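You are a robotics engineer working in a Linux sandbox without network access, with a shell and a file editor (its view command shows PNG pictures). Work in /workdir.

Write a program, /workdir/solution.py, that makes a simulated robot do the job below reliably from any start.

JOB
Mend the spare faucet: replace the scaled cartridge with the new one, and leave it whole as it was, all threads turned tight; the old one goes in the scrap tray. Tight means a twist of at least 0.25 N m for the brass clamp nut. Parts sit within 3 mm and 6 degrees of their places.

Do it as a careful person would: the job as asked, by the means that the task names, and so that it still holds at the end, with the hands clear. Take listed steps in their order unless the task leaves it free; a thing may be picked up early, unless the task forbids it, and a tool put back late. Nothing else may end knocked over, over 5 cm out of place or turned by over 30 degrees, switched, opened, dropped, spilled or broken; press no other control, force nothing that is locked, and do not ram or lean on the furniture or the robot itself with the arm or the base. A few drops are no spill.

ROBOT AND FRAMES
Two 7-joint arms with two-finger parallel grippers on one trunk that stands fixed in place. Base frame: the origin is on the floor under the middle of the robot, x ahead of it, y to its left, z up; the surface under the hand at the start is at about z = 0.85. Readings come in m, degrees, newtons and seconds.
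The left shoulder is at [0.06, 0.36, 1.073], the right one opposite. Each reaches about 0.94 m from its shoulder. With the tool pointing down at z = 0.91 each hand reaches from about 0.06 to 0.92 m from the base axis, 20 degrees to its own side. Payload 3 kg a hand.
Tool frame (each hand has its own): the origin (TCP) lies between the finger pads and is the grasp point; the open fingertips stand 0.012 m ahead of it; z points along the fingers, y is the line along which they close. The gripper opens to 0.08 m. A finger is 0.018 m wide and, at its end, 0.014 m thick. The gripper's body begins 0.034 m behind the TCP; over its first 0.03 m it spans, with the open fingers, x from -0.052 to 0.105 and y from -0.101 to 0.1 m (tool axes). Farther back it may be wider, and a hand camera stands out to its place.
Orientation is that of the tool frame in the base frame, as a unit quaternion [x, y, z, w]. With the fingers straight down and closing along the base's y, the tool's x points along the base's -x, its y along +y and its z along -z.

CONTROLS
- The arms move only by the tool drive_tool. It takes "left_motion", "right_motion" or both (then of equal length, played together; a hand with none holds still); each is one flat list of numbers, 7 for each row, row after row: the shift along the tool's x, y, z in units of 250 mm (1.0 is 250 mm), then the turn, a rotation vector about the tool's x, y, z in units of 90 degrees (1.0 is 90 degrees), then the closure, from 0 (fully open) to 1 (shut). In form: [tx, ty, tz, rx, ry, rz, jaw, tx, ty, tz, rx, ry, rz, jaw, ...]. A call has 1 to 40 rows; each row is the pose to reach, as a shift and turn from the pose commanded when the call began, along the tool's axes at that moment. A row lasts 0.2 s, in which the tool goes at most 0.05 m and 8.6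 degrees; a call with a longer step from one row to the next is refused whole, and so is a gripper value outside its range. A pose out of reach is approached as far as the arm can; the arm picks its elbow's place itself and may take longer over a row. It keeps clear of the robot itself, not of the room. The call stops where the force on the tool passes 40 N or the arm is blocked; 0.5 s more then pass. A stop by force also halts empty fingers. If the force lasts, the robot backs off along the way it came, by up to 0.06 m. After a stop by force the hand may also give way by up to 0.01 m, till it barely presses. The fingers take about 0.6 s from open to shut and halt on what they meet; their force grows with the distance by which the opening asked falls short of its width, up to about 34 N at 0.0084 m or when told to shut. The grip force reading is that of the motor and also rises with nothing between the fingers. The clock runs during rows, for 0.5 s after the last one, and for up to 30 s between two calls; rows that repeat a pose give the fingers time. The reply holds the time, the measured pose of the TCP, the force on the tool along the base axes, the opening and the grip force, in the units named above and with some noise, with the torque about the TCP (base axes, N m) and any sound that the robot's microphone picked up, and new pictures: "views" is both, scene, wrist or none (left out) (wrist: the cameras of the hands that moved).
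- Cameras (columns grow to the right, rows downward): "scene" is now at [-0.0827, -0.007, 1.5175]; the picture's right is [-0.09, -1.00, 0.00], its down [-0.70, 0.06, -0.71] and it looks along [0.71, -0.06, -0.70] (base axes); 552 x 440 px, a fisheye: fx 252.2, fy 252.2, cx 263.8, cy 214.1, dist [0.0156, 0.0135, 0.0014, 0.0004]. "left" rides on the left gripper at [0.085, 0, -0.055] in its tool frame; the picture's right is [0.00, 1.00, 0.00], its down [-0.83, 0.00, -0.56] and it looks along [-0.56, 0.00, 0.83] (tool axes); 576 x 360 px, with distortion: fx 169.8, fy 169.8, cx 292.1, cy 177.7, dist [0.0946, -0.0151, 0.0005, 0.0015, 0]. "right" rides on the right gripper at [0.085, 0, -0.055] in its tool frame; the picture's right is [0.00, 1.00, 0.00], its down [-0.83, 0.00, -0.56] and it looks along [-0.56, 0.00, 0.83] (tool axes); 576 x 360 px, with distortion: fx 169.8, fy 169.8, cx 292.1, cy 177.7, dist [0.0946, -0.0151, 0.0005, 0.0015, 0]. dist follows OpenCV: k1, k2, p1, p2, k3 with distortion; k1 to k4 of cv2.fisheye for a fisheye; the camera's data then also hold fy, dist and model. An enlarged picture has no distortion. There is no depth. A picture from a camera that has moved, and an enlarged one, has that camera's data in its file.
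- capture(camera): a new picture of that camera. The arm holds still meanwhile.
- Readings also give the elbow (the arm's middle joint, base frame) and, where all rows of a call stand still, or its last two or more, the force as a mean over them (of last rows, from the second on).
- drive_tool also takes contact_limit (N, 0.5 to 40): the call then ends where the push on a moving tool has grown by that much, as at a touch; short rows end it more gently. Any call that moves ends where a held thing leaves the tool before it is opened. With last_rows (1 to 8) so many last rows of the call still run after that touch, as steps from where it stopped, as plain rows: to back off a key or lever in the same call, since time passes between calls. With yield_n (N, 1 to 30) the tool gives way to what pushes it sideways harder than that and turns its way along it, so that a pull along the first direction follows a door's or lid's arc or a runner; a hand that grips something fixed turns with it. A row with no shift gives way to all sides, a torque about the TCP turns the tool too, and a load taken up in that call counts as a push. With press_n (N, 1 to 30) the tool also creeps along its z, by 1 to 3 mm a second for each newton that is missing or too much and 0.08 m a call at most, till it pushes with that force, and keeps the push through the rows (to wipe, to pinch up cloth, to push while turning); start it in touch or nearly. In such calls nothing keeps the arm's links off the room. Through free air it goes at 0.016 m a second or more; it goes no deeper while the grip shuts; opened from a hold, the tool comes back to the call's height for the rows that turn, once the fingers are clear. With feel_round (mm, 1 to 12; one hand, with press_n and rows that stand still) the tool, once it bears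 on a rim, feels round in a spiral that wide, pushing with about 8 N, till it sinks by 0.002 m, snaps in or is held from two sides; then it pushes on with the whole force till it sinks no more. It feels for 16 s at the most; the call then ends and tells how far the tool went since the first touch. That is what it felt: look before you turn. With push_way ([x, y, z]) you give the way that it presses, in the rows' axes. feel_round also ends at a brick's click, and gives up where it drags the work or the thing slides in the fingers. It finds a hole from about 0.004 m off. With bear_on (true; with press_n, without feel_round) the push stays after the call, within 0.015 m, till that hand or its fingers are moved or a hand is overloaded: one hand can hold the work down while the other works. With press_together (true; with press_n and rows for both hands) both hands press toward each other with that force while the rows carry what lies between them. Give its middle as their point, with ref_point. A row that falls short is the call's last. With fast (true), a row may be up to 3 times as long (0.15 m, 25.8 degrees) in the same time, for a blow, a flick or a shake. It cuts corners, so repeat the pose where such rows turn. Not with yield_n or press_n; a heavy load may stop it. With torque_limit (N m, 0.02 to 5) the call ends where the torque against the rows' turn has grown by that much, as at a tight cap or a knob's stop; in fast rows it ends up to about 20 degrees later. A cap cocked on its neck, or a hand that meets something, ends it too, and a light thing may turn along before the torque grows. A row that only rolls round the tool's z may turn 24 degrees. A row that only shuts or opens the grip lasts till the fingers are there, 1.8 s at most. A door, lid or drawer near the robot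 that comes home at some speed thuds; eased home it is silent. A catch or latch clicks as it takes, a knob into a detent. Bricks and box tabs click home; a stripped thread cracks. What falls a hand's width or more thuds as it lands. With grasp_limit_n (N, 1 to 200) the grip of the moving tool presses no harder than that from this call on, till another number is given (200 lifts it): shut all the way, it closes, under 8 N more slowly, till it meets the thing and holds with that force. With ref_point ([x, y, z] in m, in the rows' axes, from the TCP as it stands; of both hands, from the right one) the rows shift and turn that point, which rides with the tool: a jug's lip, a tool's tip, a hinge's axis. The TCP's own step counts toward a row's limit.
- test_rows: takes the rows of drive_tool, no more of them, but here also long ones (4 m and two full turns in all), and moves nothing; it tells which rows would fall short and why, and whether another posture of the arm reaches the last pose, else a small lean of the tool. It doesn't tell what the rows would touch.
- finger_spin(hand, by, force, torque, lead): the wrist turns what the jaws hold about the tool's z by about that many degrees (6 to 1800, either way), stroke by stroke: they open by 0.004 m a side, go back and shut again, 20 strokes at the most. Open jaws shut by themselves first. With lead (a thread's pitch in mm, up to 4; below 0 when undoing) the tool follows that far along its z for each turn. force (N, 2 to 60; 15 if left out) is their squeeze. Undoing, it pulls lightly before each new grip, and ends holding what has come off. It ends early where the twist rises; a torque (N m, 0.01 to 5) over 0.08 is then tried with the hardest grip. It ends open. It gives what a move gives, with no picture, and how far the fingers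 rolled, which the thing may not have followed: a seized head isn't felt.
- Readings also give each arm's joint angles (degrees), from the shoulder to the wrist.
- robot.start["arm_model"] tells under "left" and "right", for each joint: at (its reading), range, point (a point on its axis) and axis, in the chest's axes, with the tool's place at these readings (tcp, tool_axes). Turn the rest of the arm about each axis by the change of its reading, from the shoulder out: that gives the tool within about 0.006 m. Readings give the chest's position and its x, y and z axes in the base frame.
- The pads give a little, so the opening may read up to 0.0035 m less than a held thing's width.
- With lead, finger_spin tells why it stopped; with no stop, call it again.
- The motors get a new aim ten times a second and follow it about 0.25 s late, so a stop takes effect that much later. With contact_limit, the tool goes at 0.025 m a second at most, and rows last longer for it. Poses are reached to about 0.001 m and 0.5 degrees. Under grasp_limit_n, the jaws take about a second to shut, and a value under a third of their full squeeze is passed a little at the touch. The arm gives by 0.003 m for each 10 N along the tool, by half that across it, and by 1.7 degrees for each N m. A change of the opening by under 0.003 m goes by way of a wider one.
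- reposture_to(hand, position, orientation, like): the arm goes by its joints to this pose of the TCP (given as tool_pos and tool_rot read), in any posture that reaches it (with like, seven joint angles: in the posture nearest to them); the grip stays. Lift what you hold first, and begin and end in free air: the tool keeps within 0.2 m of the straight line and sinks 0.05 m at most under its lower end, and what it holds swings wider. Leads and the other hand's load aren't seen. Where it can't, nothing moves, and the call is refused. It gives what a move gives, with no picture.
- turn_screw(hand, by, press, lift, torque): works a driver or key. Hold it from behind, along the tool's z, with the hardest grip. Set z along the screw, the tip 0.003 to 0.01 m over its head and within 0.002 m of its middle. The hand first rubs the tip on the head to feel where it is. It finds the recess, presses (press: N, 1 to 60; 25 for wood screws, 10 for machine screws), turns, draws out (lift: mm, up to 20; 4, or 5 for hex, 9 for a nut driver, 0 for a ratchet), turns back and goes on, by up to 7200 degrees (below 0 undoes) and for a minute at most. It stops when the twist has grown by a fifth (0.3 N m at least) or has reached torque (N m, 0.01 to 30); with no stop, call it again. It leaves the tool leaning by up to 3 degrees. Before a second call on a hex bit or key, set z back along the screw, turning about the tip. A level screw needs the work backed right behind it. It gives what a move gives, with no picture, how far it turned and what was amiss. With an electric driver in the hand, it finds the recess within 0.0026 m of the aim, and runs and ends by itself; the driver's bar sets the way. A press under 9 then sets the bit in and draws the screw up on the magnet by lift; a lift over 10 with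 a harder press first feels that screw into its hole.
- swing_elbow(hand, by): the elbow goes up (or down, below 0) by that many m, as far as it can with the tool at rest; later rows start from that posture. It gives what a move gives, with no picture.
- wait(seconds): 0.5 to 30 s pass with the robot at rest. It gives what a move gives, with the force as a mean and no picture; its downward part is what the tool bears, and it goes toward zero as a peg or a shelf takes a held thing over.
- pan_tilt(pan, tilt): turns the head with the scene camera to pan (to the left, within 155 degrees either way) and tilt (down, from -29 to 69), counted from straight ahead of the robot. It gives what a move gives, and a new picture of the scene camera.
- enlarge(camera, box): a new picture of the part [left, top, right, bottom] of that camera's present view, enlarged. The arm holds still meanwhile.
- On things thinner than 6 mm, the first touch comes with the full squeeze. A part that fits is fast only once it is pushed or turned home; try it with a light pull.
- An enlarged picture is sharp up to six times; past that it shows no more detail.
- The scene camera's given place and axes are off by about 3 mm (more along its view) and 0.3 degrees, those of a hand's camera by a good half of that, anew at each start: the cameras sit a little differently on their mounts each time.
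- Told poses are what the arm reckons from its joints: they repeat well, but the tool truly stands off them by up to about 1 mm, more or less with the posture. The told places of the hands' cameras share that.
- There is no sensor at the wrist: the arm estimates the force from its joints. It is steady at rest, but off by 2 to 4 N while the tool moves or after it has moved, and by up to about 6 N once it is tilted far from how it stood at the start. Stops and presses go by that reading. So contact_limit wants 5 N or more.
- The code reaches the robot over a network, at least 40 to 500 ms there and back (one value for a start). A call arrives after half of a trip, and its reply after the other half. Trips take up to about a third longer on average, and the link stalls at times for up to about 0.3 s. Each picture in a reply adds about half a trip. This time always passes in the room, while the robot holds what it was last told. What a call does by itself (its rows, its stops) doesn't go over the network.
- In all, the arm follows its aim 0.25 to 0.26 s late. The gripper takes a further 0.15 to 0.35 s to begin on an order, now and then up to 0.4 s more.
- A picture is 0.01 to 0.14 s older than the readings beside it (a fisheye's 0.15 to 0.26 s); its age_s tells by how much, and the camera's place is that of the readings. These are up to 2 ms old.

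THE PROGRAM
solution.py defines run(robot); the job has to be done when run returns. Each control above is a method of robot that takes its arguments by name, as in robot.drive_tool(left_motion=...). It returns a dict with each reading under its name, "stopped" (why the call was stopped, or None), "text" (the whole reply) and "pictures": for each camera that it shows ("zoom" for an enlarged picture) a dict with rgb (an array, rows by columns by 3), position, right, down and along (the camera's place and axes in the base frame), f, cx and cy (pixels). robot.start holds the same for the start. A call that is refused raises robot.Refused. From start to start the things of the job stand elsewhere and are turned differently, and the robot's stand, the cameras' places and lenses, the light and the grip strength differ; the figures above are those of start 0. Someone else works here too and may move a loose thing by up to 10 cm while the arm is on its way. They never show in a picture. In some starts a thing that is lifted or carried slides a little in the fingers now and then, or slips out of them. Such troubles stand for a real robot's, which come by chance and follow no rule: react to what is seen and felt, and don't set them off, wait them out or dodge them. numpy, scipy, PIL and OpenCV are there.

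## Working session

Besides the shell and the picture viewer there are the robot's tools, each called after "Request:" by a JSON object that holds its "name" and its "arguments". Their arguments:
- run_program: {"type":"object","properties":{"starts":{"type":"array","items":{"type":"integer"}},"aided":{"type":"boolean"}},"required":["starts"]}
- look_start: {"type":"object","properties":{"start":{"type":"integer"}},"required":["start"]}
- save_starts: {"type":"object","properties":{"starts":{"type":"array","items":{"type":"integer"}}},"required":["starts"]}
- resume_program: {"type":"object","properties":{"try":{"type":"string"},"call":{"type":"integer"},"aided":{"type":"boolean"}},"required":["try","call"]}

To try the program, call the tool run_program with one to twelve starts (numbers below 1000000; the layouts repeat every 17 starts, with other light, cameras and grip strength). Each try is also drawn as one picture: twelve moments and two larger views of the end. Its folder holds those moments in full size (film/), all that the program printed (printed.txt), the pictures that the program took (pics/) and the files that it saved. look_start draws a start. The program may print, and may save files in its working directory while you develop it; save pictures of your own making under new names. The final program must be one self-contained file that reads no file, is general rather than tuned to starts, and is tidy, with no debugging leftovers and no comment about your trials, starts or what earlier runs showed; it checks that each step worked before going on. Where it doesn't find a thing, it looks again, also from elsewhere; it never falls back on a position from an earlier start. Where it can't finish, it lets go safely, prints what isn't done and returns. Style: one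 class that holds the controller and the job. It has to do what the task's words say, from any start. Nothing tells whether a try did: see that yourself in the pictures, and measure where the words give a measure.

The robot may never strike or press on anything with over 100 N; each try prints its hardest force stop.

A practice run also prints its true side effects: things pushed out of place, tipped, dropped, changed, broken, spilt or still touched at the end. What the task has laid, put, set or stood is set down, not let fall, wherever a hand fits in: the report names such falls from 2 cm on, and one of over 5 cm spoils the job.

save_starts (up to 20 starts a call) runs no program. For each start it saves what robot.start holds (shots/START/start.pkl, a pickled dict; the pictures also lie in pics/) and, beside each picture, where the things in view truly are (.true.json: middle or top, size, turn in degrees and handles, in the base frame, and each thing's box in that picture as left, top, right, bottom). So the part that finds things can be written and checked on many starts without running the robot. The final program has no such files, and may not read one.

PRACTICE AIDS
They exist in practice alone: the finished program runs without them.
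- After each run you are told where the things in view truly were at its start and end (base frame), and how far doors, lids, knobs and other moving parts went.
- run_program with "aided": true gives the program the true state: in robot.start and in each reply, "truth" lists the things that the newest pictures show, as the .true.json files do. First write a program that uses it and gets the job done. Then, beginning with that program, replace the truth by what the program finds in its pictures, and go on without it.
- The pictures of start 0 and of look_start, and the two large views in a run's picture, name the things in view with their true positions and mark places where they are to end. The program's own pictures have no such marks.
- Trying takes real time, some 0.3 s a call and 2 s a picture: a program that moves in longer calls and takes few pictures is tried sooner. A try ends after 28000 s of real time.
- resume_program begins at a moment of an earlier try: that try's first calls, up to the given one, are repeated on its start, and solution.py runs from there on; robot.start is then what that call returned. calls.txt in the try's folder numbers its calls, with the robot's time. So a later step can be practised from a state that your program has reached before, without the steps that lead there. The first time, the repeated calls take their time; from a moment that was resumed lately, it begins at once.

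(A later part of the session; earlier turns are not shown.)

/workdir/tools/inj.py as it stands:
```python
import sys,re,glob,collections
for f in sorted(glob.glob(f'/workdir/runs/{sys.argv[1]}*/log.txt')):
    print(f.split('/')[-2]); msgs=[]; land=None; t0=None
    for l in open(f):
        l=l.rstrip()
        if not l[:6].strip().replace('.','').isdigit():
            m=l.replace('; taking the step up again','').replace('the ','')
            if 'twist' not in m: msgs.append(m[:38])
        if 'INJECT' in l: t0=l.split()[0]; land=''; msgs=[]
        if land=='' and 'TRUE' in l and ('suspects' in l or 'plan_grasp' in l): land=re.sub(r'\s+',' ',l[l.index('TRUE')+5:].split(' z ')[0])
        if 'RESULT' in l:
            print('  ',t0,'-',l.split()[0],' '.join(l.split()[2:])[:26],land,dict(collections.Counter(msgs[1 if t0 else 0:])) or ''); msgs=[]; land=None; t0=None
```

Request:
{"name": "run_program", "arguments": {"starts": [31,32,33,34,35,36,37,38,39,40], "aided": true}}

```text
start 31: the program ran to its end; ended at 1921 s after 739 calls; force stops 1, the hardest at 40 N; side effects: none; picture: runs/027_start31/film.png
truly, at the start (base frame, m): faucet body middle [0.638, 0.103, 0.907], turned -82.0 degrees; cartridge middle [0.465, 0.066, 0.88], turned 143.0 degrees; chrome cover middle [0.633, 0.14, 0.975], turned -82.0 degrees; faucet lever middle [0.637, 0.109, 1.009], turned -82.0 degrees; spare scrap top [0.67, -0.19, 0.854], turned -90.0 degrees; spares pad middle [0.44, 0.18, 0.853], turned -90.0 degrees; scrap tray middle [0.67, -0.19, 0.865], turned -90.0 degrees; side plate middle [0.475, -0.23, 0.86], turned -90.0 degrees; faucet leaflet middle [0.854, -0.083, 0.983], turned -87.0 degrees
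truly, at the end (base frame, m): faucet body middle [0.637, 0.103, 0.907], turned -82.0 degrees; cartridge middle [0.632, 0.139, 0.977], turned -141.0 degrees; chrome cover middle [0.632, 0.14, 0.975], turned 111.0 degrees; faucet lever middle [0.636, 0.109, 1.009], turned -82.0 degrees; scaled cartridge middle [0.669, -0.189, 0.884], turned -83.0 degrees; spare scrap top [0.67, -0.19, 0.854], turned -90.0 degrees; dish rack middle [0.59, -0.63, 0.913], turned -90.0 degrees; side plate middle [0.475, -0.23, 0.86], turned -90.0 degrees
[]

start 32: the program ran to its end; ended at 1572 s after 755 calls; force stops 0; side effects: none; picture: runs/027_start32/film.png
truly, at the start (base frame, m): faucet body middle [0.628, 0.126, 0.907], turned -71.0 degrees; cartridge middle [0.432, 0.034, 0.88], turned 57.0 degrees; chrome cover middle [0.616, 0.161, 0.975], turned -71.0 degrees; faucet lever middle [0.626, 0.131, 1.009], turned -71.0 degrees; spare scrap top [0.67, -0.19, 0.854], turned -90.0 degrees; scrap tray middle [0.67, -0.19, 0.865], turned -90.0 degrees; side plate middle [0.475, -0.23, 0.86], turned -90.0 degrees; spares pad middle [0.44, 0.18, 0.853], turned -90.0 degrees; faucet leaflet middle [0.89, 0.038, 0.983], turned -80.0 degrees
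truly, at the end (base frame, m): faucet body middle [0.626, 0.126, 0.907], turned -71.0 degrees; cartridge middle [0.614, 0.161, 0.977], turned 72.0 degrees; chrome cover middle [0.615, 0.161, 0.975], turned 133.0 degrees; faucet lever middle [0.625, 0.131, 1.009], turned -71.0 degrees; scaled cartridge middle [0.67, -0.193, 0.867], turned 69.0 degrees; spare scrap top [0.67, -0.19, 0.854], turned -90.0 degrees; dish rack middle [0.59, -0.63, 0.913], turned -90.0 degrees; side plate middle [0.475, -0.23, 0.86], turned -90.0 degrees
[]

start 33: the program ran to its end; ended at 2355 s after 857 calls; force stops 0; side effects: spare cover on the floor; spare worn was dropped, not set down; picture: runs/027_start33/film.png
truly, at the start (base frame, m): faucet body middle [0.6, 0.055, 0.907], turned -98.0 degrees; cartridge middle [0.406, 0.17, 0.886], turned -97.0 degrees; chrome cover middle [0.605, 0.092, 0.975], turned -98.0 degrees; faucet lever middle [0.601, 0.061, 1.009], turned -98.0 degrees; spare scrap top [0.67, -0.24, 0.854], turned -90.0 degrees; scrap tray middle [0.67, -0.24, 0.865], turned -90.0 degrees; side plate middle [0.475, -0.28, 0.86], turned -90.0 degrees; faucet leaflet middle [0.882, -0.098, 0.983], turned -98.0 degrees; spares pad middle [0.43, 0.146, 0.853], turned -92.0 degrees
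truly, at the end (base frame, m): faucet body middle [0.599, 0.056, 0.907], turned -98.0 degrees; cartridge middle [0.604, 0.092, 0.977], turned 6.0 degrees; brass clamp nut middle [0.604, 0.092, 0.972], turned 52.0 degrees; chrome cover middle [-0.45, 2.393, 0.025], turned 110.0 degrees; faucet lever middle [0.6, 0.061, 1.009], turned -98.0 degrees; scaled cartridge middle [0.505, 0.112, 0.863], turned 14.0 degrees; spare scrap top [0.67, -0.24, 0.854], turned -90.0 degrees; side plate middle [0.475, -0.28, 0.86], turned -90.0 degrees; dish rack middle [0.59, -0.68, 0.913], turned -90.0 degrees
['scaled cartridge: given up', 'chrome cover: given up']

start 34: the program ran to its end; ended at 3510 s after 1166 calls; force stops 0; side effects: spare cover on the floor; picture: runs/027_start34/film.png
truly, at the start (base frame, m): faucet body middle [0.704, 0.053, 0.907], turned -93.0 degrees; cartridge middle [0.46, 0.059, 0.862], turned -74.0 degrees; chrome cover middle [0.706, 0.09, 0.975], turned -93.0 degrees; faucet lever middle [0.704, 0.059, 1.009], turned -93.0 degrees; spare scrap top [0.77, -0.24, 0.854], turned -90.0 degrees; spares pad middle [0.536, 0.127, 0.853], turned -75.0 degrees; side plate middle [0.575, -0.28, 0.86], turned -90.0 degrees
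truly, at the end (base frame, m): faucet body middle [0.704, 0.053, 0.907], turned -93.0 degrees; cartridge middle [0.706, 0.09, 0.977], turned 154.0 degrees; brass clamp nut middle [0.706, 0.09, 0.972], turned 159.0 degrees; chrome cover middle [0.239, 0.669, 0.017], turned 11.0 degrees; faucet lever middle [0.703, 0.059, 1.009], turned -96.0 degrees; scaled cartridge middle [0.774, -0.243, 0.867], turned 69.0 degrees; spare scrap top [0.77, -0.24, 0.854], turned -90.0 degrees; side plate middle [0.57, -0.279, 0.86], turned -97.0 degrees
['chrome cover: given up']

start 35: the program ran to its end; ended at 3298 s after 1250 calls; force stops 0; side effects: spare worn was dropped, not set down; picture: runs/027_start35/film.png
truly, at the start (base frame, m): faucet body middle [0.749, 0.098, 0.907], turned -72.0 degrees; cartridge middle [0.524, -0.013, 0.88], turned 89.0 degrees; chrome cover middle [0.737, 0.133, 0.975], turned -72.0 degrees; faucet lever middle [0.747, 0.103, 1.009], turned -72.0 degrees; spare scrap top [0.77, -0.24, 0.854], turned -90.0 degrees; spares pad middle [0.54, 0.13, 0.853], turned -90.0 degrees; side plate middle [0.575, -0.28, 0.86], turned -90.0 degrees; scrap tray middle [0.77, -0.24, 0.865], turned -90.0 degrees
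truly, at the end (base frame, m): faucet body middle [0.745, 0.098, 0.907], turned -78.0 degrees; cartridge middle [0.181, 0.091, 0.058], turned -149.0 degrees; brass clamp nut middle [0.737, 0.134, 0.972], turned 159.0 degrees; chrome cover middle [0.618, 0.11, 0.875], turned 169.0 degrees; faucet lever middle [0.743, 0.103, 1.009], turned -78.0 degrees; scaled cartridge middle [0.547, 0.051, 0.862], turned -77.0 degrees; spare scrap top [0.77, -0.24, 0.854], turned -90.0 degrees; side plate middle [0.575, -0.28, 0.86], turned -90.0 degrees
['scaled cartridge: given up', 'new cartridge: given up', 'chrome cover: given up']

start 36: the program ran to its end; ended at 4190 s after 1111 calls; force stops 0; side effects: spare lever on the floor; picture: runs/027_start36/film.png
truly, at the start (base frame, m): faucet body middle [0.616, 0.058, 0.907], turned -105.0 degrees; cartridge middle [0.472, -0.066, 0.88], turned -41.0 degrees; chrome cover middle [0.626, 0.093, 0.975], turned -105.0 degrees; faucet lever middle [0.618, 0.063, 1.009], turned -105.0 degrees; spare scrap top [0.67, -0.24, 0.854], turned -90.0 degrees; scrap tray middle [0.67, -0.24, 0.865], turned -90.0 degrees; side plate middle [0.475, -0.28, 0.86], turned -90.0 degrees; faucet leaflet middle [0.898, -0.106, 0.983], turned -85.0 degrees
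truly, at the end (base frame, m): faucet body middle [0.614, 0.058, 0.907], turned -105.0 degrees; cartridge middle [0.623, 0.094, 0.977], turned -130.0 degrees; chrome cover middle [0.623, 0.094, 0.975], turned -97.0 degrees; faucet lever middle [0.285, -0.01, 0.014], turned 98.0 degrees; scaled cartridge middle [0.665, -0.236, 0.867], turned 50.0 degrees; spare scrap top [0.67, -0.24, 0.854], turned -90.0 degrees; side plate middle [0.475, -0.28, 0.86], turned -90.0 degrees; dish rack middle [0.59, -0.68, 0.913], turned -90.0 degrees
['lever: given up', 'lever: given up']

start 37: the program ran to its end; ended at 1641 s after 792 calls; force stops 0; side effects: spare nut was dropped, not set down; spare lever was dropped, not set down; picture: runs/027_start37/film.png
truly, at the start (base frame, m): faucet body middle [0.654, 0.175, 0.907], turned -96.0 degrees; cartridge middle [0.524, 0.14, 0.88], turned -133.0 degrees; chrome cover middle [0.658, 0.211, 0.975], turned -96.0 degrees; faucet lever middle [0.655, 0.18, 1.009], turned -96.0 degrees; spare scrap top [0.67, -0.14, 0.854], turned -90.0 degrees; side plate middle [0.475, -0.18, 0.86], turned -90.0 degrees; spares pad middle [0.44, 0.23, 0.853], turned -90.0 degrees; scrap tray middle [0.67, -0.14, 0.865], turned -90.0 degrees
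truly, at the end (base frame, m): faucet body middle [0.653, 0.175, 0.907], turned -96.0 degrees; cartridge middle [0.658, 0.211, 0.977], turned -127.0 degrees; brass clamp nut middle [0.657, 0.212, 0.972], turned -60.0 degrees; chrome cover middle [0.18, 0.013, 0.07], turned 174.0 degrees; faucet lever middle [0.654, 0.181, 1.009], turned -97.0 degrees; scaled cartridge middle [0.669, -0.147, 0.884], turned -86.0 degrees; spare scrap top [0.671, -0.148, 0.854], turned -93.0 degrees; dish rack middle [0.59, -0.58, 0.913], turned -90.0 degrees; spares pad middle [0.44, 0.23, 0.853], turned -90.0 degrees; side plate middle [0.475, -0.18, 0.86], turned -90.0 degrees
['chrome cover: given up']

start 38: the program did not end by itself; ended at 1364 s after 675 calls; force stops 0; side effects: none; picture: runs/027_start38/film.png
truly, at the start (base frame, m): faucet body middle [0.667, 0.113, 0.907], turned -91.0 degrees; cartridge middle [0.56, 0.058, 0.88], turned 89.0 degrees; chrome cover middle [0.668, 0.15, 0.975], turned -91.0 degrees; faucet lever middle [0.667, 0.118, 1.009], turned -91.0 degrees; spare scrap top [0.72, -0.14, 0.854], turned -90.0 degrees; side plate middle [0.525, -0.18, 0.86], turned -90.0 degrees; spares pad middle [0.49, 0.23, 0.853], turned -90.0 degrees; scrap tray middle [0.72, -0.14, 0.865], turned -90.0 degrees
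truly, at the end (base frame, m): faucet body middle [0.668, 0.113, 0.907], turned -92.0 degrees; cartridge middle [0.67, 0.15, 0.977], turned -152.0 degrees; brass clamp nut middle [0.669, 0.15, 0.972], turned 175.0 degrees; chrome cover middle [0.669, 0.15, 0.975], turned 95.0 degrees; faucet lever middle [0.585, 0.18, 0.863], turned -86.0 degrees; scaled cartridge middle [0.711, -0.128, 0.884], turned -37.0 degrees; spare scrap top [0.722, -0.143, 0.854], turned -90.0 degrees; faucet leaflet middle [0.911, 0.088, 0.983], turned -90.0 degrees; spares pad middle [0.492, 0.223, 0.853], turned -90.0 degrees; scrap tray middle [0.722, -0.143, 0.865], turned -90.0 degrees; dish rack middle [0.64, -0.58, 0.913], turned -90.0 degrees; side plate middle [0.526, -0.18, 0.86], turned -92.0 degrees

start 39: the program ran to its end; ended at 3403 s after 1260 calls; force stops 0; side effects: spare nut on the floor; spare cover on the floor; picture: runs/027_start39/film.png
truly, at the start (base frame, m): faucet body middle [0.734, 0.068, 0.907], turned -77.0 degrees; cartridge middle [0.587, -0.084, 0.88], turned 96.0 degrees; chrome cover middle [0.726, 0.103, 0.975], turned -77.0 degrees; faucet lever middle [0.732, 0.073, 1.009], turned -77.0 degrees; spare scrap top [0.77, -0.24, 0.854], turned -90.0 degrees; spares pad middle [0.54, 0.13, 0.853], turned -90.0 degrees; side plate middle [0.575, -0.28, 0.86], turned -90.0 degrees
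truly, at the end (base frame, m): faucet body middle [0.734, 0.068, 0.907], turned -77.0 degrees; cartridge middle [0.726, 0.104, 0.977], turned -133.0 degrees; brass clamp nut middle [0.21, 0.342, 0.014], turned -126.0 degrees; chrome cover middle [0.423, 0.581, 0.024], turned 64.0 degrees; faucet lever middle [0.733, 0.073, 1.009], turned -77.0 degrees; scaled cartridge middle [0.773, -0.238, 0.866], turned -110.0 degrees; spare scrap top [0.77, -0.24, 0.854], turned -90.0 degrees; side plate middle [0.575, -0.28, 0.86], turned -90.0 degrees
['chrome cover: given up', 'clamp nut: given up', 'chrome cover: given up']

start 40: the program did not end by itself; ended at 131 s after 69 calls; force stops 0; side effects: none; picture: runs/027_start40/film.png
truly, at the start (base frame, m): faucet body middle [0.691, 0.143, 0.907], turned -78.0 degrees; cartridge middle [0.552, 0.045, 0.88], turned -61.0 degrees; chrome cover middle [0.684, 0.179, 0.975], turned -78.0 degrees; faucet lever middle [0.69, 0.149, 1.009], turned -78.0 degrees; spare scrap top [0.72, -0.19, 0.854], turned -90.0 degrees; scrap tray middle [0.72, -0.19, 0.865], turned -90.0 degrees; side plate middle [0.525, -0.23, 0.86], turned -90.0 degrees; spares pad middle [0.49, 0.18, 0.853], turned -90.0 degrees
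truly, at the end (base frame, m): faucet body middle [0.691, 0.143, 0.907], turned -78.0 degrees; cartridge middle [0.525, 0.042, 0.88], turned -100.0 degrees; chrome cover middle [0.684, 0.179, 0.975], turned -78.0 degrees; faucet lever middle [0.552, 0.035, 0.864], turned -95.0 degrees; scaled cartridge middle [0.684, 0.179, 0.977], turned -78.0 degrees; spare scrap top [0.72, -0.19, 0.854], turned -90.0 degrees; spares pad middle [0.49, 0.18, 0.853], turned -90.0 degrees; side plate middle [0.525, -0.23, 0.86], turned -90.0 degrees; scrap tray middle [0.72, -0.19, 0.865], turned -90.0 degrees; dish rack middle [0.64, -0.63, 0.913], turned -90.0 degrees; faucet leaflet middle [0.958, -0.026, 0.983], turned -86.0 degrees
```

```bash
cd /workdir; ls runs | tail -30; python3 tools/inj.py 027 2>&1 | head -80
```

```text
024_start30
025_start200
025_start201
025_start202
025_start203
025_start204
025_start205
025_start206
025_start207
025_start208
025_start209
025_start210
025_start211
026_start201
026_start204
026_start205
026_start206
026_start208
026_start209
026_start211
027_start31
027_start32
027_start33
027_start34
027_start35
027_start36
027_start37
027_start38
027_start39
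027_start40
027_start31
   109.8 - 369.7 ok lever 289 [576. -80. 863.] tilt 176 yaw -83.0 
   397.2 - 466.3 ok chrome cover 97 [582. 177. 894.] tilt 0 yaw -91.0 
   535.3 - 603.6 ok clamp nut 137 [542. 111. 864.] tilt 0 yaw -89.0 
   643.7 - 763.0 ok scaled cartridge 159 [611. 14. 907.] tilt 0 yaw -81.0 
   785.0 - 1024.3 ok new cartridge 261 [522. 32. 862.] tilt 90 yaw -123.0 
   1046.5 - 1292.0 ok clamp nut 268 [528. 201. 871.] tilt 90 yaw -102.0 
   1309.5 - 1467.8 ok chrome cover 176 [544. 353. 861.] tilt 90 yaw 180.0 
   1486.8 - 1915.4 ok lever 448 [550. 13. 864.] tilt 90 yaw -79.0 {'stopped in row 1 (left hand): force on': 1}
027_start32
   82.6 - 425.4 ok lever 365 [392. 128. 868.] tilt 90 yaw -179.0 
   444.7 - 629.5 ok chrome cover 204 [574. 97. 894.] tilt 180 yaw 4.0 {'chrome cover slipped out of fingers': 1}
   687.7 - 738.7 ok clamp nut 109 [588. -60. 864.] tilt 0 yaw -20.0 
   772.0 - 864.8 ok scaled cartridge 126 [483. 184. 869.] tilt 90 yaw -86.0 
   884.6 - 1085.8 ok new cartridge 221 [479. 106. 863.] tilt 90 yaw 129.0 
   1099.6 - 1363.3 ok clamp nut 278 [669. 9. 870.] tilt 90 yaw -74.0 {'clamp nut is no longer where it was': 1, 'fingers met something on their way in': 1}
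   1377.4 - 1447.4 ok chrome cover 84 [518. 87. 867.] tilt 0 yaw -177.0 
   1465.5 - 1566.4 ok lever 119 [586. 16. 876.] tilt 14 yaw 43.0 
027_start33
   114.0 - 222.0 ok lever 137 [400. 52. 861.] tilt 21 yaw -152.0 
   247.3 - 421.8 ok chrome cover 200 [548. 21. 894.] tilt 180 yaw 28.0 
   497.1 - 567.7 ok clamp nut 146 [ 514. -121. 864.] tilt 0 yaw -99.0 
   611.4 - 888.9 FAIL scaled cartridge give [517. 92. 869.] tilt 121 yaw -1.0 {'fingers met something on their way in': 4}
   915.4 - 1068.6 ok new cartridge 180 [553. 220. 863.] tilt 90 yaw 6.0 
   1087.2 - 1350.4 ok clamp nut 282 [569. -85. 864.] tilt 180 yaw 140.0 
   1369.3 - 1955.1 FAIL chrome cover given up [-450. 2393. 25.] tilt 90 yaw 110.0 {'fingers did not close on chrome cover': 1, 'chrome cover is no longer where it was': 3}
   2117.0 - 2348.7 ok lever 394 [458. 48. 866.] tilt 0 yaw -156.0 {'fingers met something on their way in': 1}
027_start34
   166.2 - 1742.4 ok lever 1606 [623. -28. 882.] tilt 145 yaw -41.0 {'lever slipped out of fingers': 1, 'fingers met something on their way in': 1, 'lever cannot be brought upright': 1}
   1768.9 - 1810.5 ok chrome cover 68 [699. 79. 996.] tilt 35 yaw -93.0 
   1880.0 - 1975.7 ok clamp nut 165 [667. 125. 891.] tilt 0 yaw -58.0 
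   2014.4 - 2258.9 ok scaled cartridge 283 [679. -23. 889.] tilt 90 yaw -145.0 
   2288.4 - 2516.5 ok new cartridge 258 [584. -39. 863.] tilt 90 yaw 76.0 
   2533.7 - 2669.9 ok clamp nut 153 [549. 220. 864.] tilt 0 yaw -141.0 
   2743.2 - 3269.2 FAIL chrome cover given up [239. 669. 17.] tilt 0 yaw 11.0 {'chrome cover is no longer where it was': 3}
   3292.6 - 3503.8 ok lever 235 [662. -73. 880.] tilt 87 yaw -69.0 
027_start35
   82.5 - 522.4 ok lever 462 [804. 91. 889.] tilt 176 yaw 126.0 {'no hand can get at lever': 3}
   542.8 - 595.9 ok chrome cover 74 [706. 68. 894.] tilt 0 yaw -74.0 
   651.1 - 802.3 ok clamp nut 206 [558. 217. 864.] tilt 180 yaw -176.0 
   833.0 - 1047.8 FAIL scaled cartridge give [546. 52. 863.] tilt 99 yaw -58.0 {'fingers met something on their way in': 4}
   1069.1 - 1422.2 FAIL new cartridge given u [181. 91. 58.] tilt 90 yaw -149.0 {'new cartridge is nowhere to be seen': 4}
   1438.9 - 1679.0 ok clamp nut 257 [581. 223. 864.] tilt 180 yaw -106.0 {'fingers met something on their way in': 1}
   1693.2 - 1909.2 FAIL chrome cover given up [622. 93. 874.] tilt 90 yaw 137.0 {'fingers met something on their way in': 4}
   2009.2 - 3293.2 ok lever 1384 [644. 48. 865.] tilt 54 yaw -107.0 {'lever cannot be brought upright': 1, 'lever is no longer where it was': 1}
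027_start36
   84.5 - 1859.9 FAIL lever given up [367. -36. 863.] tilt 176 yaw -133.0 {'lever is no longer where it was': 3, 'fingers did not close on lever': 1}
   1885.9 - 1948.5 ok chrome cover 89 [554. 57. 894.] tilt 0 yaw -74.0 
   2004.9 - 2116.5 ok clamp nut 168 [649. 4. 897.] tilt 90 yaw 91.0 
   2147.9 - 2243.5 ok scaled cartridge 127 [571. 75. 889.] tilt 90 yaw -99.0 
   2262.8 - 2378.5 ok new cartridge 135 [528. 150. 863.] tilt 90 yaw 69.0 
   2394.8 - 2519.3 ok clamp nut 141 [583. 171. 891.] tilt 0 yaw -77.0 
   2535.5 - 2693.5 ok chrome cover 174 [411. 46. 867.] tilt 180 yaw -62.0 
   None - 4185.7 FAIL lever given up None {'lever is nowhere to be seen': 2, 'lever is no longer where it was': 3}
027_start37
   80.4 - 283.3 ok lever 226 [520. 106. 864.] tilt 90 yaw -124.0 
   303.0 - 447.8 ok chrome cover 164 [561. 231. 874.] tilt 90 yaw 39.0 
   506.3 - 644.7 ok clamp nut 197 [678. -39. 870.] tilt 90 yaw 46.0 
   668.3 - 761.8 ok scaled cartridge 117 [654. -10. 909.] tilt 0 yaw -35.0 
   783.4 - 889.6 ok new cartridge 128 [465. 133. 863.] tilt 90 yaw -10.0 
   903.9 - 1106.3 ok clamp nut 217 [714. 5. 871.] tilt 90 yaw -69.0 
   1122.1 - 1538.0 FAIL chrome cover given up [506. 276. 873.] tilt 166 yaw 84.0 {'chrome cover slipped out of fingers': 1, 'chrome cover is nowhere to be seen': 3}
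   1555.4 - 1636.5 ok lever 98 [563. 159. 872.] tilt 7 yaw 9.0 
027_start38
   84.5 - 241.4 ok lever 178 [552. 91. 861.] tilt 20 yaw -35.0 
   260.7 - 424.2 ok chrome cover 183 [489. 131. 867.] tilt 180 yaw -90.0 
   477.8 - 678.0 ok clamp nut 254 [635. 111. 891.] tilt 180 yaw -11.0 {'no hand can get at clamp nut': 2}
   713.1 - 822.4 ok scaled cartridge 144 [670. -35. 863.] tilt 90 yaw -130.0 
   841.2 - 981.8 ok new cartridge 159 [516. 21. 863.] tilt 90 yaw 97.0 
   997.7 - 1149.7 ok clamp nut 168 [ 433. -104. 871.] tilt 90 yaw 73.0 
027_start39
   99.5 - 199.0 ok lever 125 [625. -31. 861.] tilt 21 yaw -126.0 
   223.9 - 864.0 FAIL chrome cover given up [423. 581. 24.] tilt 90 yaw 64.0 {'chrome cover is no longer where it was': 3, 'no hand can get at chrome cover': 1}
   934.7 - 1127.8 ok clamp nut 264 [642. 52. 870.] tilt 90 yaw -156.0 {'clamp nut is no longer where it was': 1}
   1166.3 - 1374.8 ok scaled cartridge 247 [643. -35. 863.] tilt 90 yaw -10.0 
   1394.2 - 1565.8 ok new cartridge 191 [668. 84. 889.] tilt 90 yaw -165.0 
   1583.3 - 2215.8 FAIL clamp nut given up [210. 342. 14.] tilt 0 yaw -126.0 {'clamp nut is nowhere to be seen': 4}
   None - 3191.8 FAIL chrome cover given up None {'chrome cover is no longer where it was': 5}
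   3210.5 - 3396.5 ok lever 205 [608. -92. 864.] tilt 90 yaw -158.0 
027_start40
```

```bash
cd /workdir; wc -l src/*.py exp/drop.py; free -m; cat exp/drop.py
```

```text
  180 src/a_head.py
  365 src/b_vision.py
  919 src/c_class.py
   85 src/dev.py
   32 src/v0.py
   41 exp/drop.py
 1622 total
               total        used        free      shared  buff/cache   available
Mem:            3984         363        3572          13         293        3620
Swap:              0           0           0

# practice only: let go of the load once per step, somewhere on its way, to exercise the recovery
def job(x):
    rng=np.random.default_rng(int(abs(sum(x.robot.start['left_tool_pos']))*1e4)+int(x.lenses['scene']['f']*100))
    armed=[0]; inner=x.travel
    def travel(hand,pose):
        if armed[0] and hand in x.held:
            armed[0]-=1
            steps=[x.aims[hand]]+x.line(hand,x.aims[hand],pose,0.01)
            p=steps[rng.integers(len(steps))]
            p=(turn(turn(UP,rng.uniform(0,360))@AHEAD,rng.uniform(0,20))@p[0],p[1])
            if not x.reaches(hand,raised(p,.05)): p=steps[len(steps)//2]
            inner(hand,raised(p,x.lift_needed(hand,p)))
            x.log('INJECT',x.held[hand].name)
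            a=x.aims[hand]; w=x.readings[f'{hand}_width']+0.012
            b=(a[0],a[1]+turn(UP,rng.uniform(0,360))@AHEAD*0.012+UP*0.01)
            x.openings[hand]=w; x.call('drive_tool',**x.rows(hand,[a,b,b]));x.aims[hand]=b
            x.move(hand,raised(b,0.04))
            x.set_opening(hand,0); x.set_opening(hand,0)
        inner(hand,pose)
    x.travel=travel
    inner_recover=x.recover; count=[0]
    def recover():
        count[0]+=1; inner_recover()
        if count[0]>4: count[0]=-9; raise ValueError('given up')
    x.recover=recover
    x.persist(x.survey,NEW)
    for step,name in [(x.take_off,n) for n in (LEVER,COVER,NUT)]+[(x.scrap,OLD)]+[(x.put_on,n) for n in (NEW,NUT,COVER,LEVER)]:
        armed[0]=1; count[0]=0; t=x.readings['time_s']
        try:
            x.persist(step,name); x.log('RESULT ok',name,round(x.readings['time_s']-t))
        except Exception as e:
            x.log('RESULT FAIL',name,e); FAILS.append(f'{name}: {e}')
            try: x.recover()
            except Exception: break
    for h in SIDE: x.rest(h)
FAILS=[]
_run=run
def run(robot):
    with contextlib.redirect_stdout(None): _run(robot)
    print(FAILS)
```

```bash
cd /workdir; cat src/a_head.py
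```

```text
"""Replace the cartridge of the spare faucet.

Lever, cover and clamp nut come off and are set down on bare counter, the scaled
cartridge goes into the scrap tray, and the faucet is built up again round the new one.
Things are located by fitting the edges of their shapes to enlarged pictures.
A pose is a pair (rotation matrix, position in m); a part's origin is the middle of its foot.
"""
from collections import namedtuple
from itertools import product
from operator import itemgetter
from types import SimpleNamespace as Record

import cv2
import numpy as np
from scipy.spatial.transform import Rotation

Grip = namedtuple("Grip", "point width squeeze tip rise cost", defaults=(None, None, 0, 0))

COUNTER = 0.85
DEEPEST = COUNTER - 0.019
AHEAD, LEFT, UP = np.eye(3)
FINGERS_DOWN = np.diag([-1.0, 1.0, -1.0])
SIDE = {"left": 1, "right": -1}
OTHER = {"left": "right", "right": "left"}

LEVER, COVER, NUT, OLD, NEW = "lever", "chrome cover", "clamp nut", "scaled cartridge", "new cartridge"
BODY, TRAY = "faucet body", "scrap tray"
PLAIN, BRASS, BLUE, RED = range(4)

# Shapes in mm. drums: (radius, foot, top, colour); rings: (radius, height, weight);
# bars: (middle, half size, rise in degrees, bevel, weight).
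CARTRIDGE_RINGS = [(3.95, 60, 1.5), (4.9, 58.5, 0.5), (4.8, 35.5, 1), (12.3, 35.3, 1), (12.2, 0.5, 1)]
SHAPES = {
    BODY: dict(drums=[(29, 25, 28, PLAIN), (24.4, 28, 106.8, PLAIN), (16.45, 107, 113.4, BRASS)],
               rings=[(28.1, 30, 0.2), (24.4, 106.9, 1), (16.5, 107.5, 0.5), (16.45, 113.45, 0.5),
                      (15.35, 115.3, 1), (13.9, 115.3, 1), (12.9, 114.2, 1)],
               bars=[((30, 0, 12), (110, 70, 11.8), 0, 0, 0.2), ((88, 0, 80), (66, 10.5, 10.5), 14, 0, 0)]),
    OLD: dict(drums=[(12.4, 0, 35.3, PLAIN), (4.9, 35.5, 58.5, BRASS)], rings=CARTRIDGE_RINGS),
    NEW: dict(drums=[(12.4, 0, 35.3, BLUE), (4.9, 35.5, 58.5, BRASS)], rings=CARTRIDGE_RINGS),
    NUT: dict(drums=[(20.5, 0, 28.5, BRASS)],
              rings=[(6.8, 29.2, 1.5), (20.47, 28.5, 1), (20.7, 11.8, 0.3), (20.5, 0.7, 1), (17, 0, 1)]),
    COVER: dict(drums=[(24.4, 0, 30.7, PLAIN), (19.8, 30.7, 35.1, PLAIN)],
                rings=[(6.9, 35.2, 1.5), (19.85, 35.2, 1), (24.37, 30.7, 1), (24.35, 0.35, 0.5), (21.5, 0, 1)]),
    LEVER: dict(drums=[(17.85, 0, 22, PLAIN), (13.9, 22, 26, PLAIN)],
                rings=[(13.9, 26.15, 1.5), (17.87, 22.1, 1.5), (17.8, 0.4, 0.7), (5.2, 0, 1.5)],
                bars=[((47, 0, 22.9), (32.5, 9, 4.4), 9, 2, 0.3)]),
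    TRAY: dict(bars=[((0, y, 15), (75, 1.5, 15), 0, 0, 0) for y in (-53.5, 53.5)]
               + [((x, 0, 15), (1.5, 55, 15), 0, 0, 0) for x in (-73.5, 73.5)]),
}

# home: height of the mounted part's foot over the counter; entry: how far over that it first meets the faucet;
# hold: height of the usual grasp point over its foot; colour: what gives it away from afar.
PARTS = {
    LEVER: Record(home=0.1423, entry=0.015, width=0.0357, hold=0.0155, colour=PLAIN, middle=AHEAD * 0.025 + UP * 0.016),
    COVER: Record(home=0.1071, entry=0.031, width=0.0488, hold=0.021, colour=PLAIN, middle=UP * 0.018),
    NUT: Record(home=0.108, entry=0.025, width=0.041, hold=0.018, colour=BRASS, middle=UP * 0.015),
    OLD: Record(home=0.097, entry=0.019, width=0.0248, hold=0.0325, colour=BRASS, middle=UP * 0.028),
    NEW: Record(home=0.097, entry=0.019, width=0.0248, hold=0.0325, colour=BLUE, middle=UP * 0.028),
}

# Other grips, for a part that lies where the usual one does not fit. squeeze: the only direction in which the
# fingers can close, if there is just one; tip: what should point up when it is set down; rise: extra height.
CARTRIDGE_GRIPS = [Grip(UP * 0.049, 0.0097, tip=UP, cost=100), Grip(UP * 0.03, 0.06, squeeze=UP, cost=220)]
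SPARE_GRIPS = {
    LEVER: [Grip((0.063, 0, 0.0254), 0.0088, squeeze=(-0.156, 0, 0.988), tip=AHEAD, cost=100),
            Grip((0.055, 0, 0.0242), 0.018, squeeze=LEFT, cost=220), Grip(UP * 0.013, 0.026, squeeze=UP, cost=220)],
    COVER: [Grip(UP * 0.0176, 0.0352, squeeze=UP, rise=0.018, cost=220)],
    NUT: [Grip(UP * 0.0146, 0.029, squeeze=UP, rise=0.014, cost=220)],
    OLD: CARTRIDGE_GRIPS,
    NEW: CARTRIDGE_GRIPS,
}

LEAFLET_FACE = np.array([0.88, 0.47])
CELL = 0.004
GRID = np.dstack(np.meshgrid(np.arange(0.2, 1.0, CELL), np.arange(-0.5, 0.7, CELL), [COUNTER], indexing="ij"))
WORK_BAND = (GRID[..., 0] > 0.52) & (GRID[..., 0] < 0.8)
DIRECTIONS = 12
PASSABLE = 0.38
ANY_WAY = (0.006, 0.006, 0.008, 10, 10, 10)

WIDEST = 0.08
THREAD_PITCH = 0.0015
THREAD_LENGTH = 0.0045
TIGHT = 0.25
TWIST_MARGIN = 0.2
STANDOFF = 0.07
HEADROOM = 0.065
REST = {"left": (0.45, 0.45, 1.22), "right": (0.47, -0.43, 1.22)}
LOOKOUTS = [(0.55, 0.08, 1.2), (0.6, 0.38, 1.2), (0.45, -0.12, 1.2)]


def turn(axis, degrees):
    return Rotation.from_rotvec(np.multiply(axis, degrees), degrees=True).as_matrix()


def rotation_vector(rotation):
    return Rotation.from_matrix(rotation).as_rotvec(degrees=True)


def length(vectors):
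    return np.linalg.norm(vectors, axis=-1)


def unit(vectors):
    return vectors / (length(vectors)[..., None] + 1e-12)


def heading(vector):
    return np.degrees(np.arctan2(vector[1], vector[0]))


def lean(vector):
    """Angle between a unit vector and the upward direction."""
    return np.degrees(np.arccos(np.clip(vector[2], -1, 1)))


def wrap(degrees):
    return (degrees + 180) % 360 - 180


def chain(outer, inner):
    return outer[0] @ inner[0], outer[1] + outer[0] @ inner[1]


def invert(pose):
    return pose[0].T, -pose[0].T @ pose[1]


def raised(pose, height):
    return pose[0], pose[1] + UP * height


def outward(pose, points):
    return points @ pose[0].T + pose[1]


def inward(pose, points):
    return (points - pose[1]) @ pose[0]


def circle(count):
    angles = np.arange(count) * 2 * np.pi / count
    return np.c_[np.cos(angles), np.sin(angles), np.zeros(count)]


def camera_pose(picture):
    return np.array([picture[key] for key in ("right", "down", "along")]).T, np.array(picture["position"], float)


def righting(vector, short=0):
    """The smallest rotation that brings a unit vector upright, or to within so many degrees of that."""
    return turn(unit(np.cross(vector, UP) + 1e-9 * AHEAD), max(lean(vector) - short, 0))


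def pointing_down(yaw, tilt=0):
    """Tool orientation whose camera looks toward yaw; a tilt above zero lowers the camera's side."""
    return turn(UP, yaw) @ turn(LEFT, -tilt) @ FINGERS_DOWN


def swing_and_yaw(rotation):
    """A tool orientation as the lean of its fingers (a rotation vector) and its yaw."""
    upright = righting(-rotation[:, 2])
    return rotation_vector(upright.T), heading(-(upright @ rotation)[:, 0])


def withdrawn(tool, distance):
    return tool[0], tool[1] - distance * tool[0][:, 2]


def lattice(*spans):
    """Points that fill a box given by its spans in mm."""
    axes = [np.linspace(low, high, int(np.ceil(abs(high - low) / 15)) + 1) for low, high in spans]
    return np.array(list(product(*axes))) / 1000


FINGER = np.vstack([lattice((-9, 9), (0, 14), (-12, 12)), lattice((-12, 12), (12, 27), (-34, -22))])
HAND = np.vstack([lattice((-14, 14), (-93, 93), (-34, -34)), lattice((-20, 20), (-100, 100), (-60, -45)),
                  lattice((-52, -30), (-17, 17), (-75, -45)), lattice((75, 95), (-17, 17), (-48, -48)),
                  lattice((60, 105), (-17, 17), (-75, -60)), lattice((-22, 22), (-100, 100), (-100, -100))])
```

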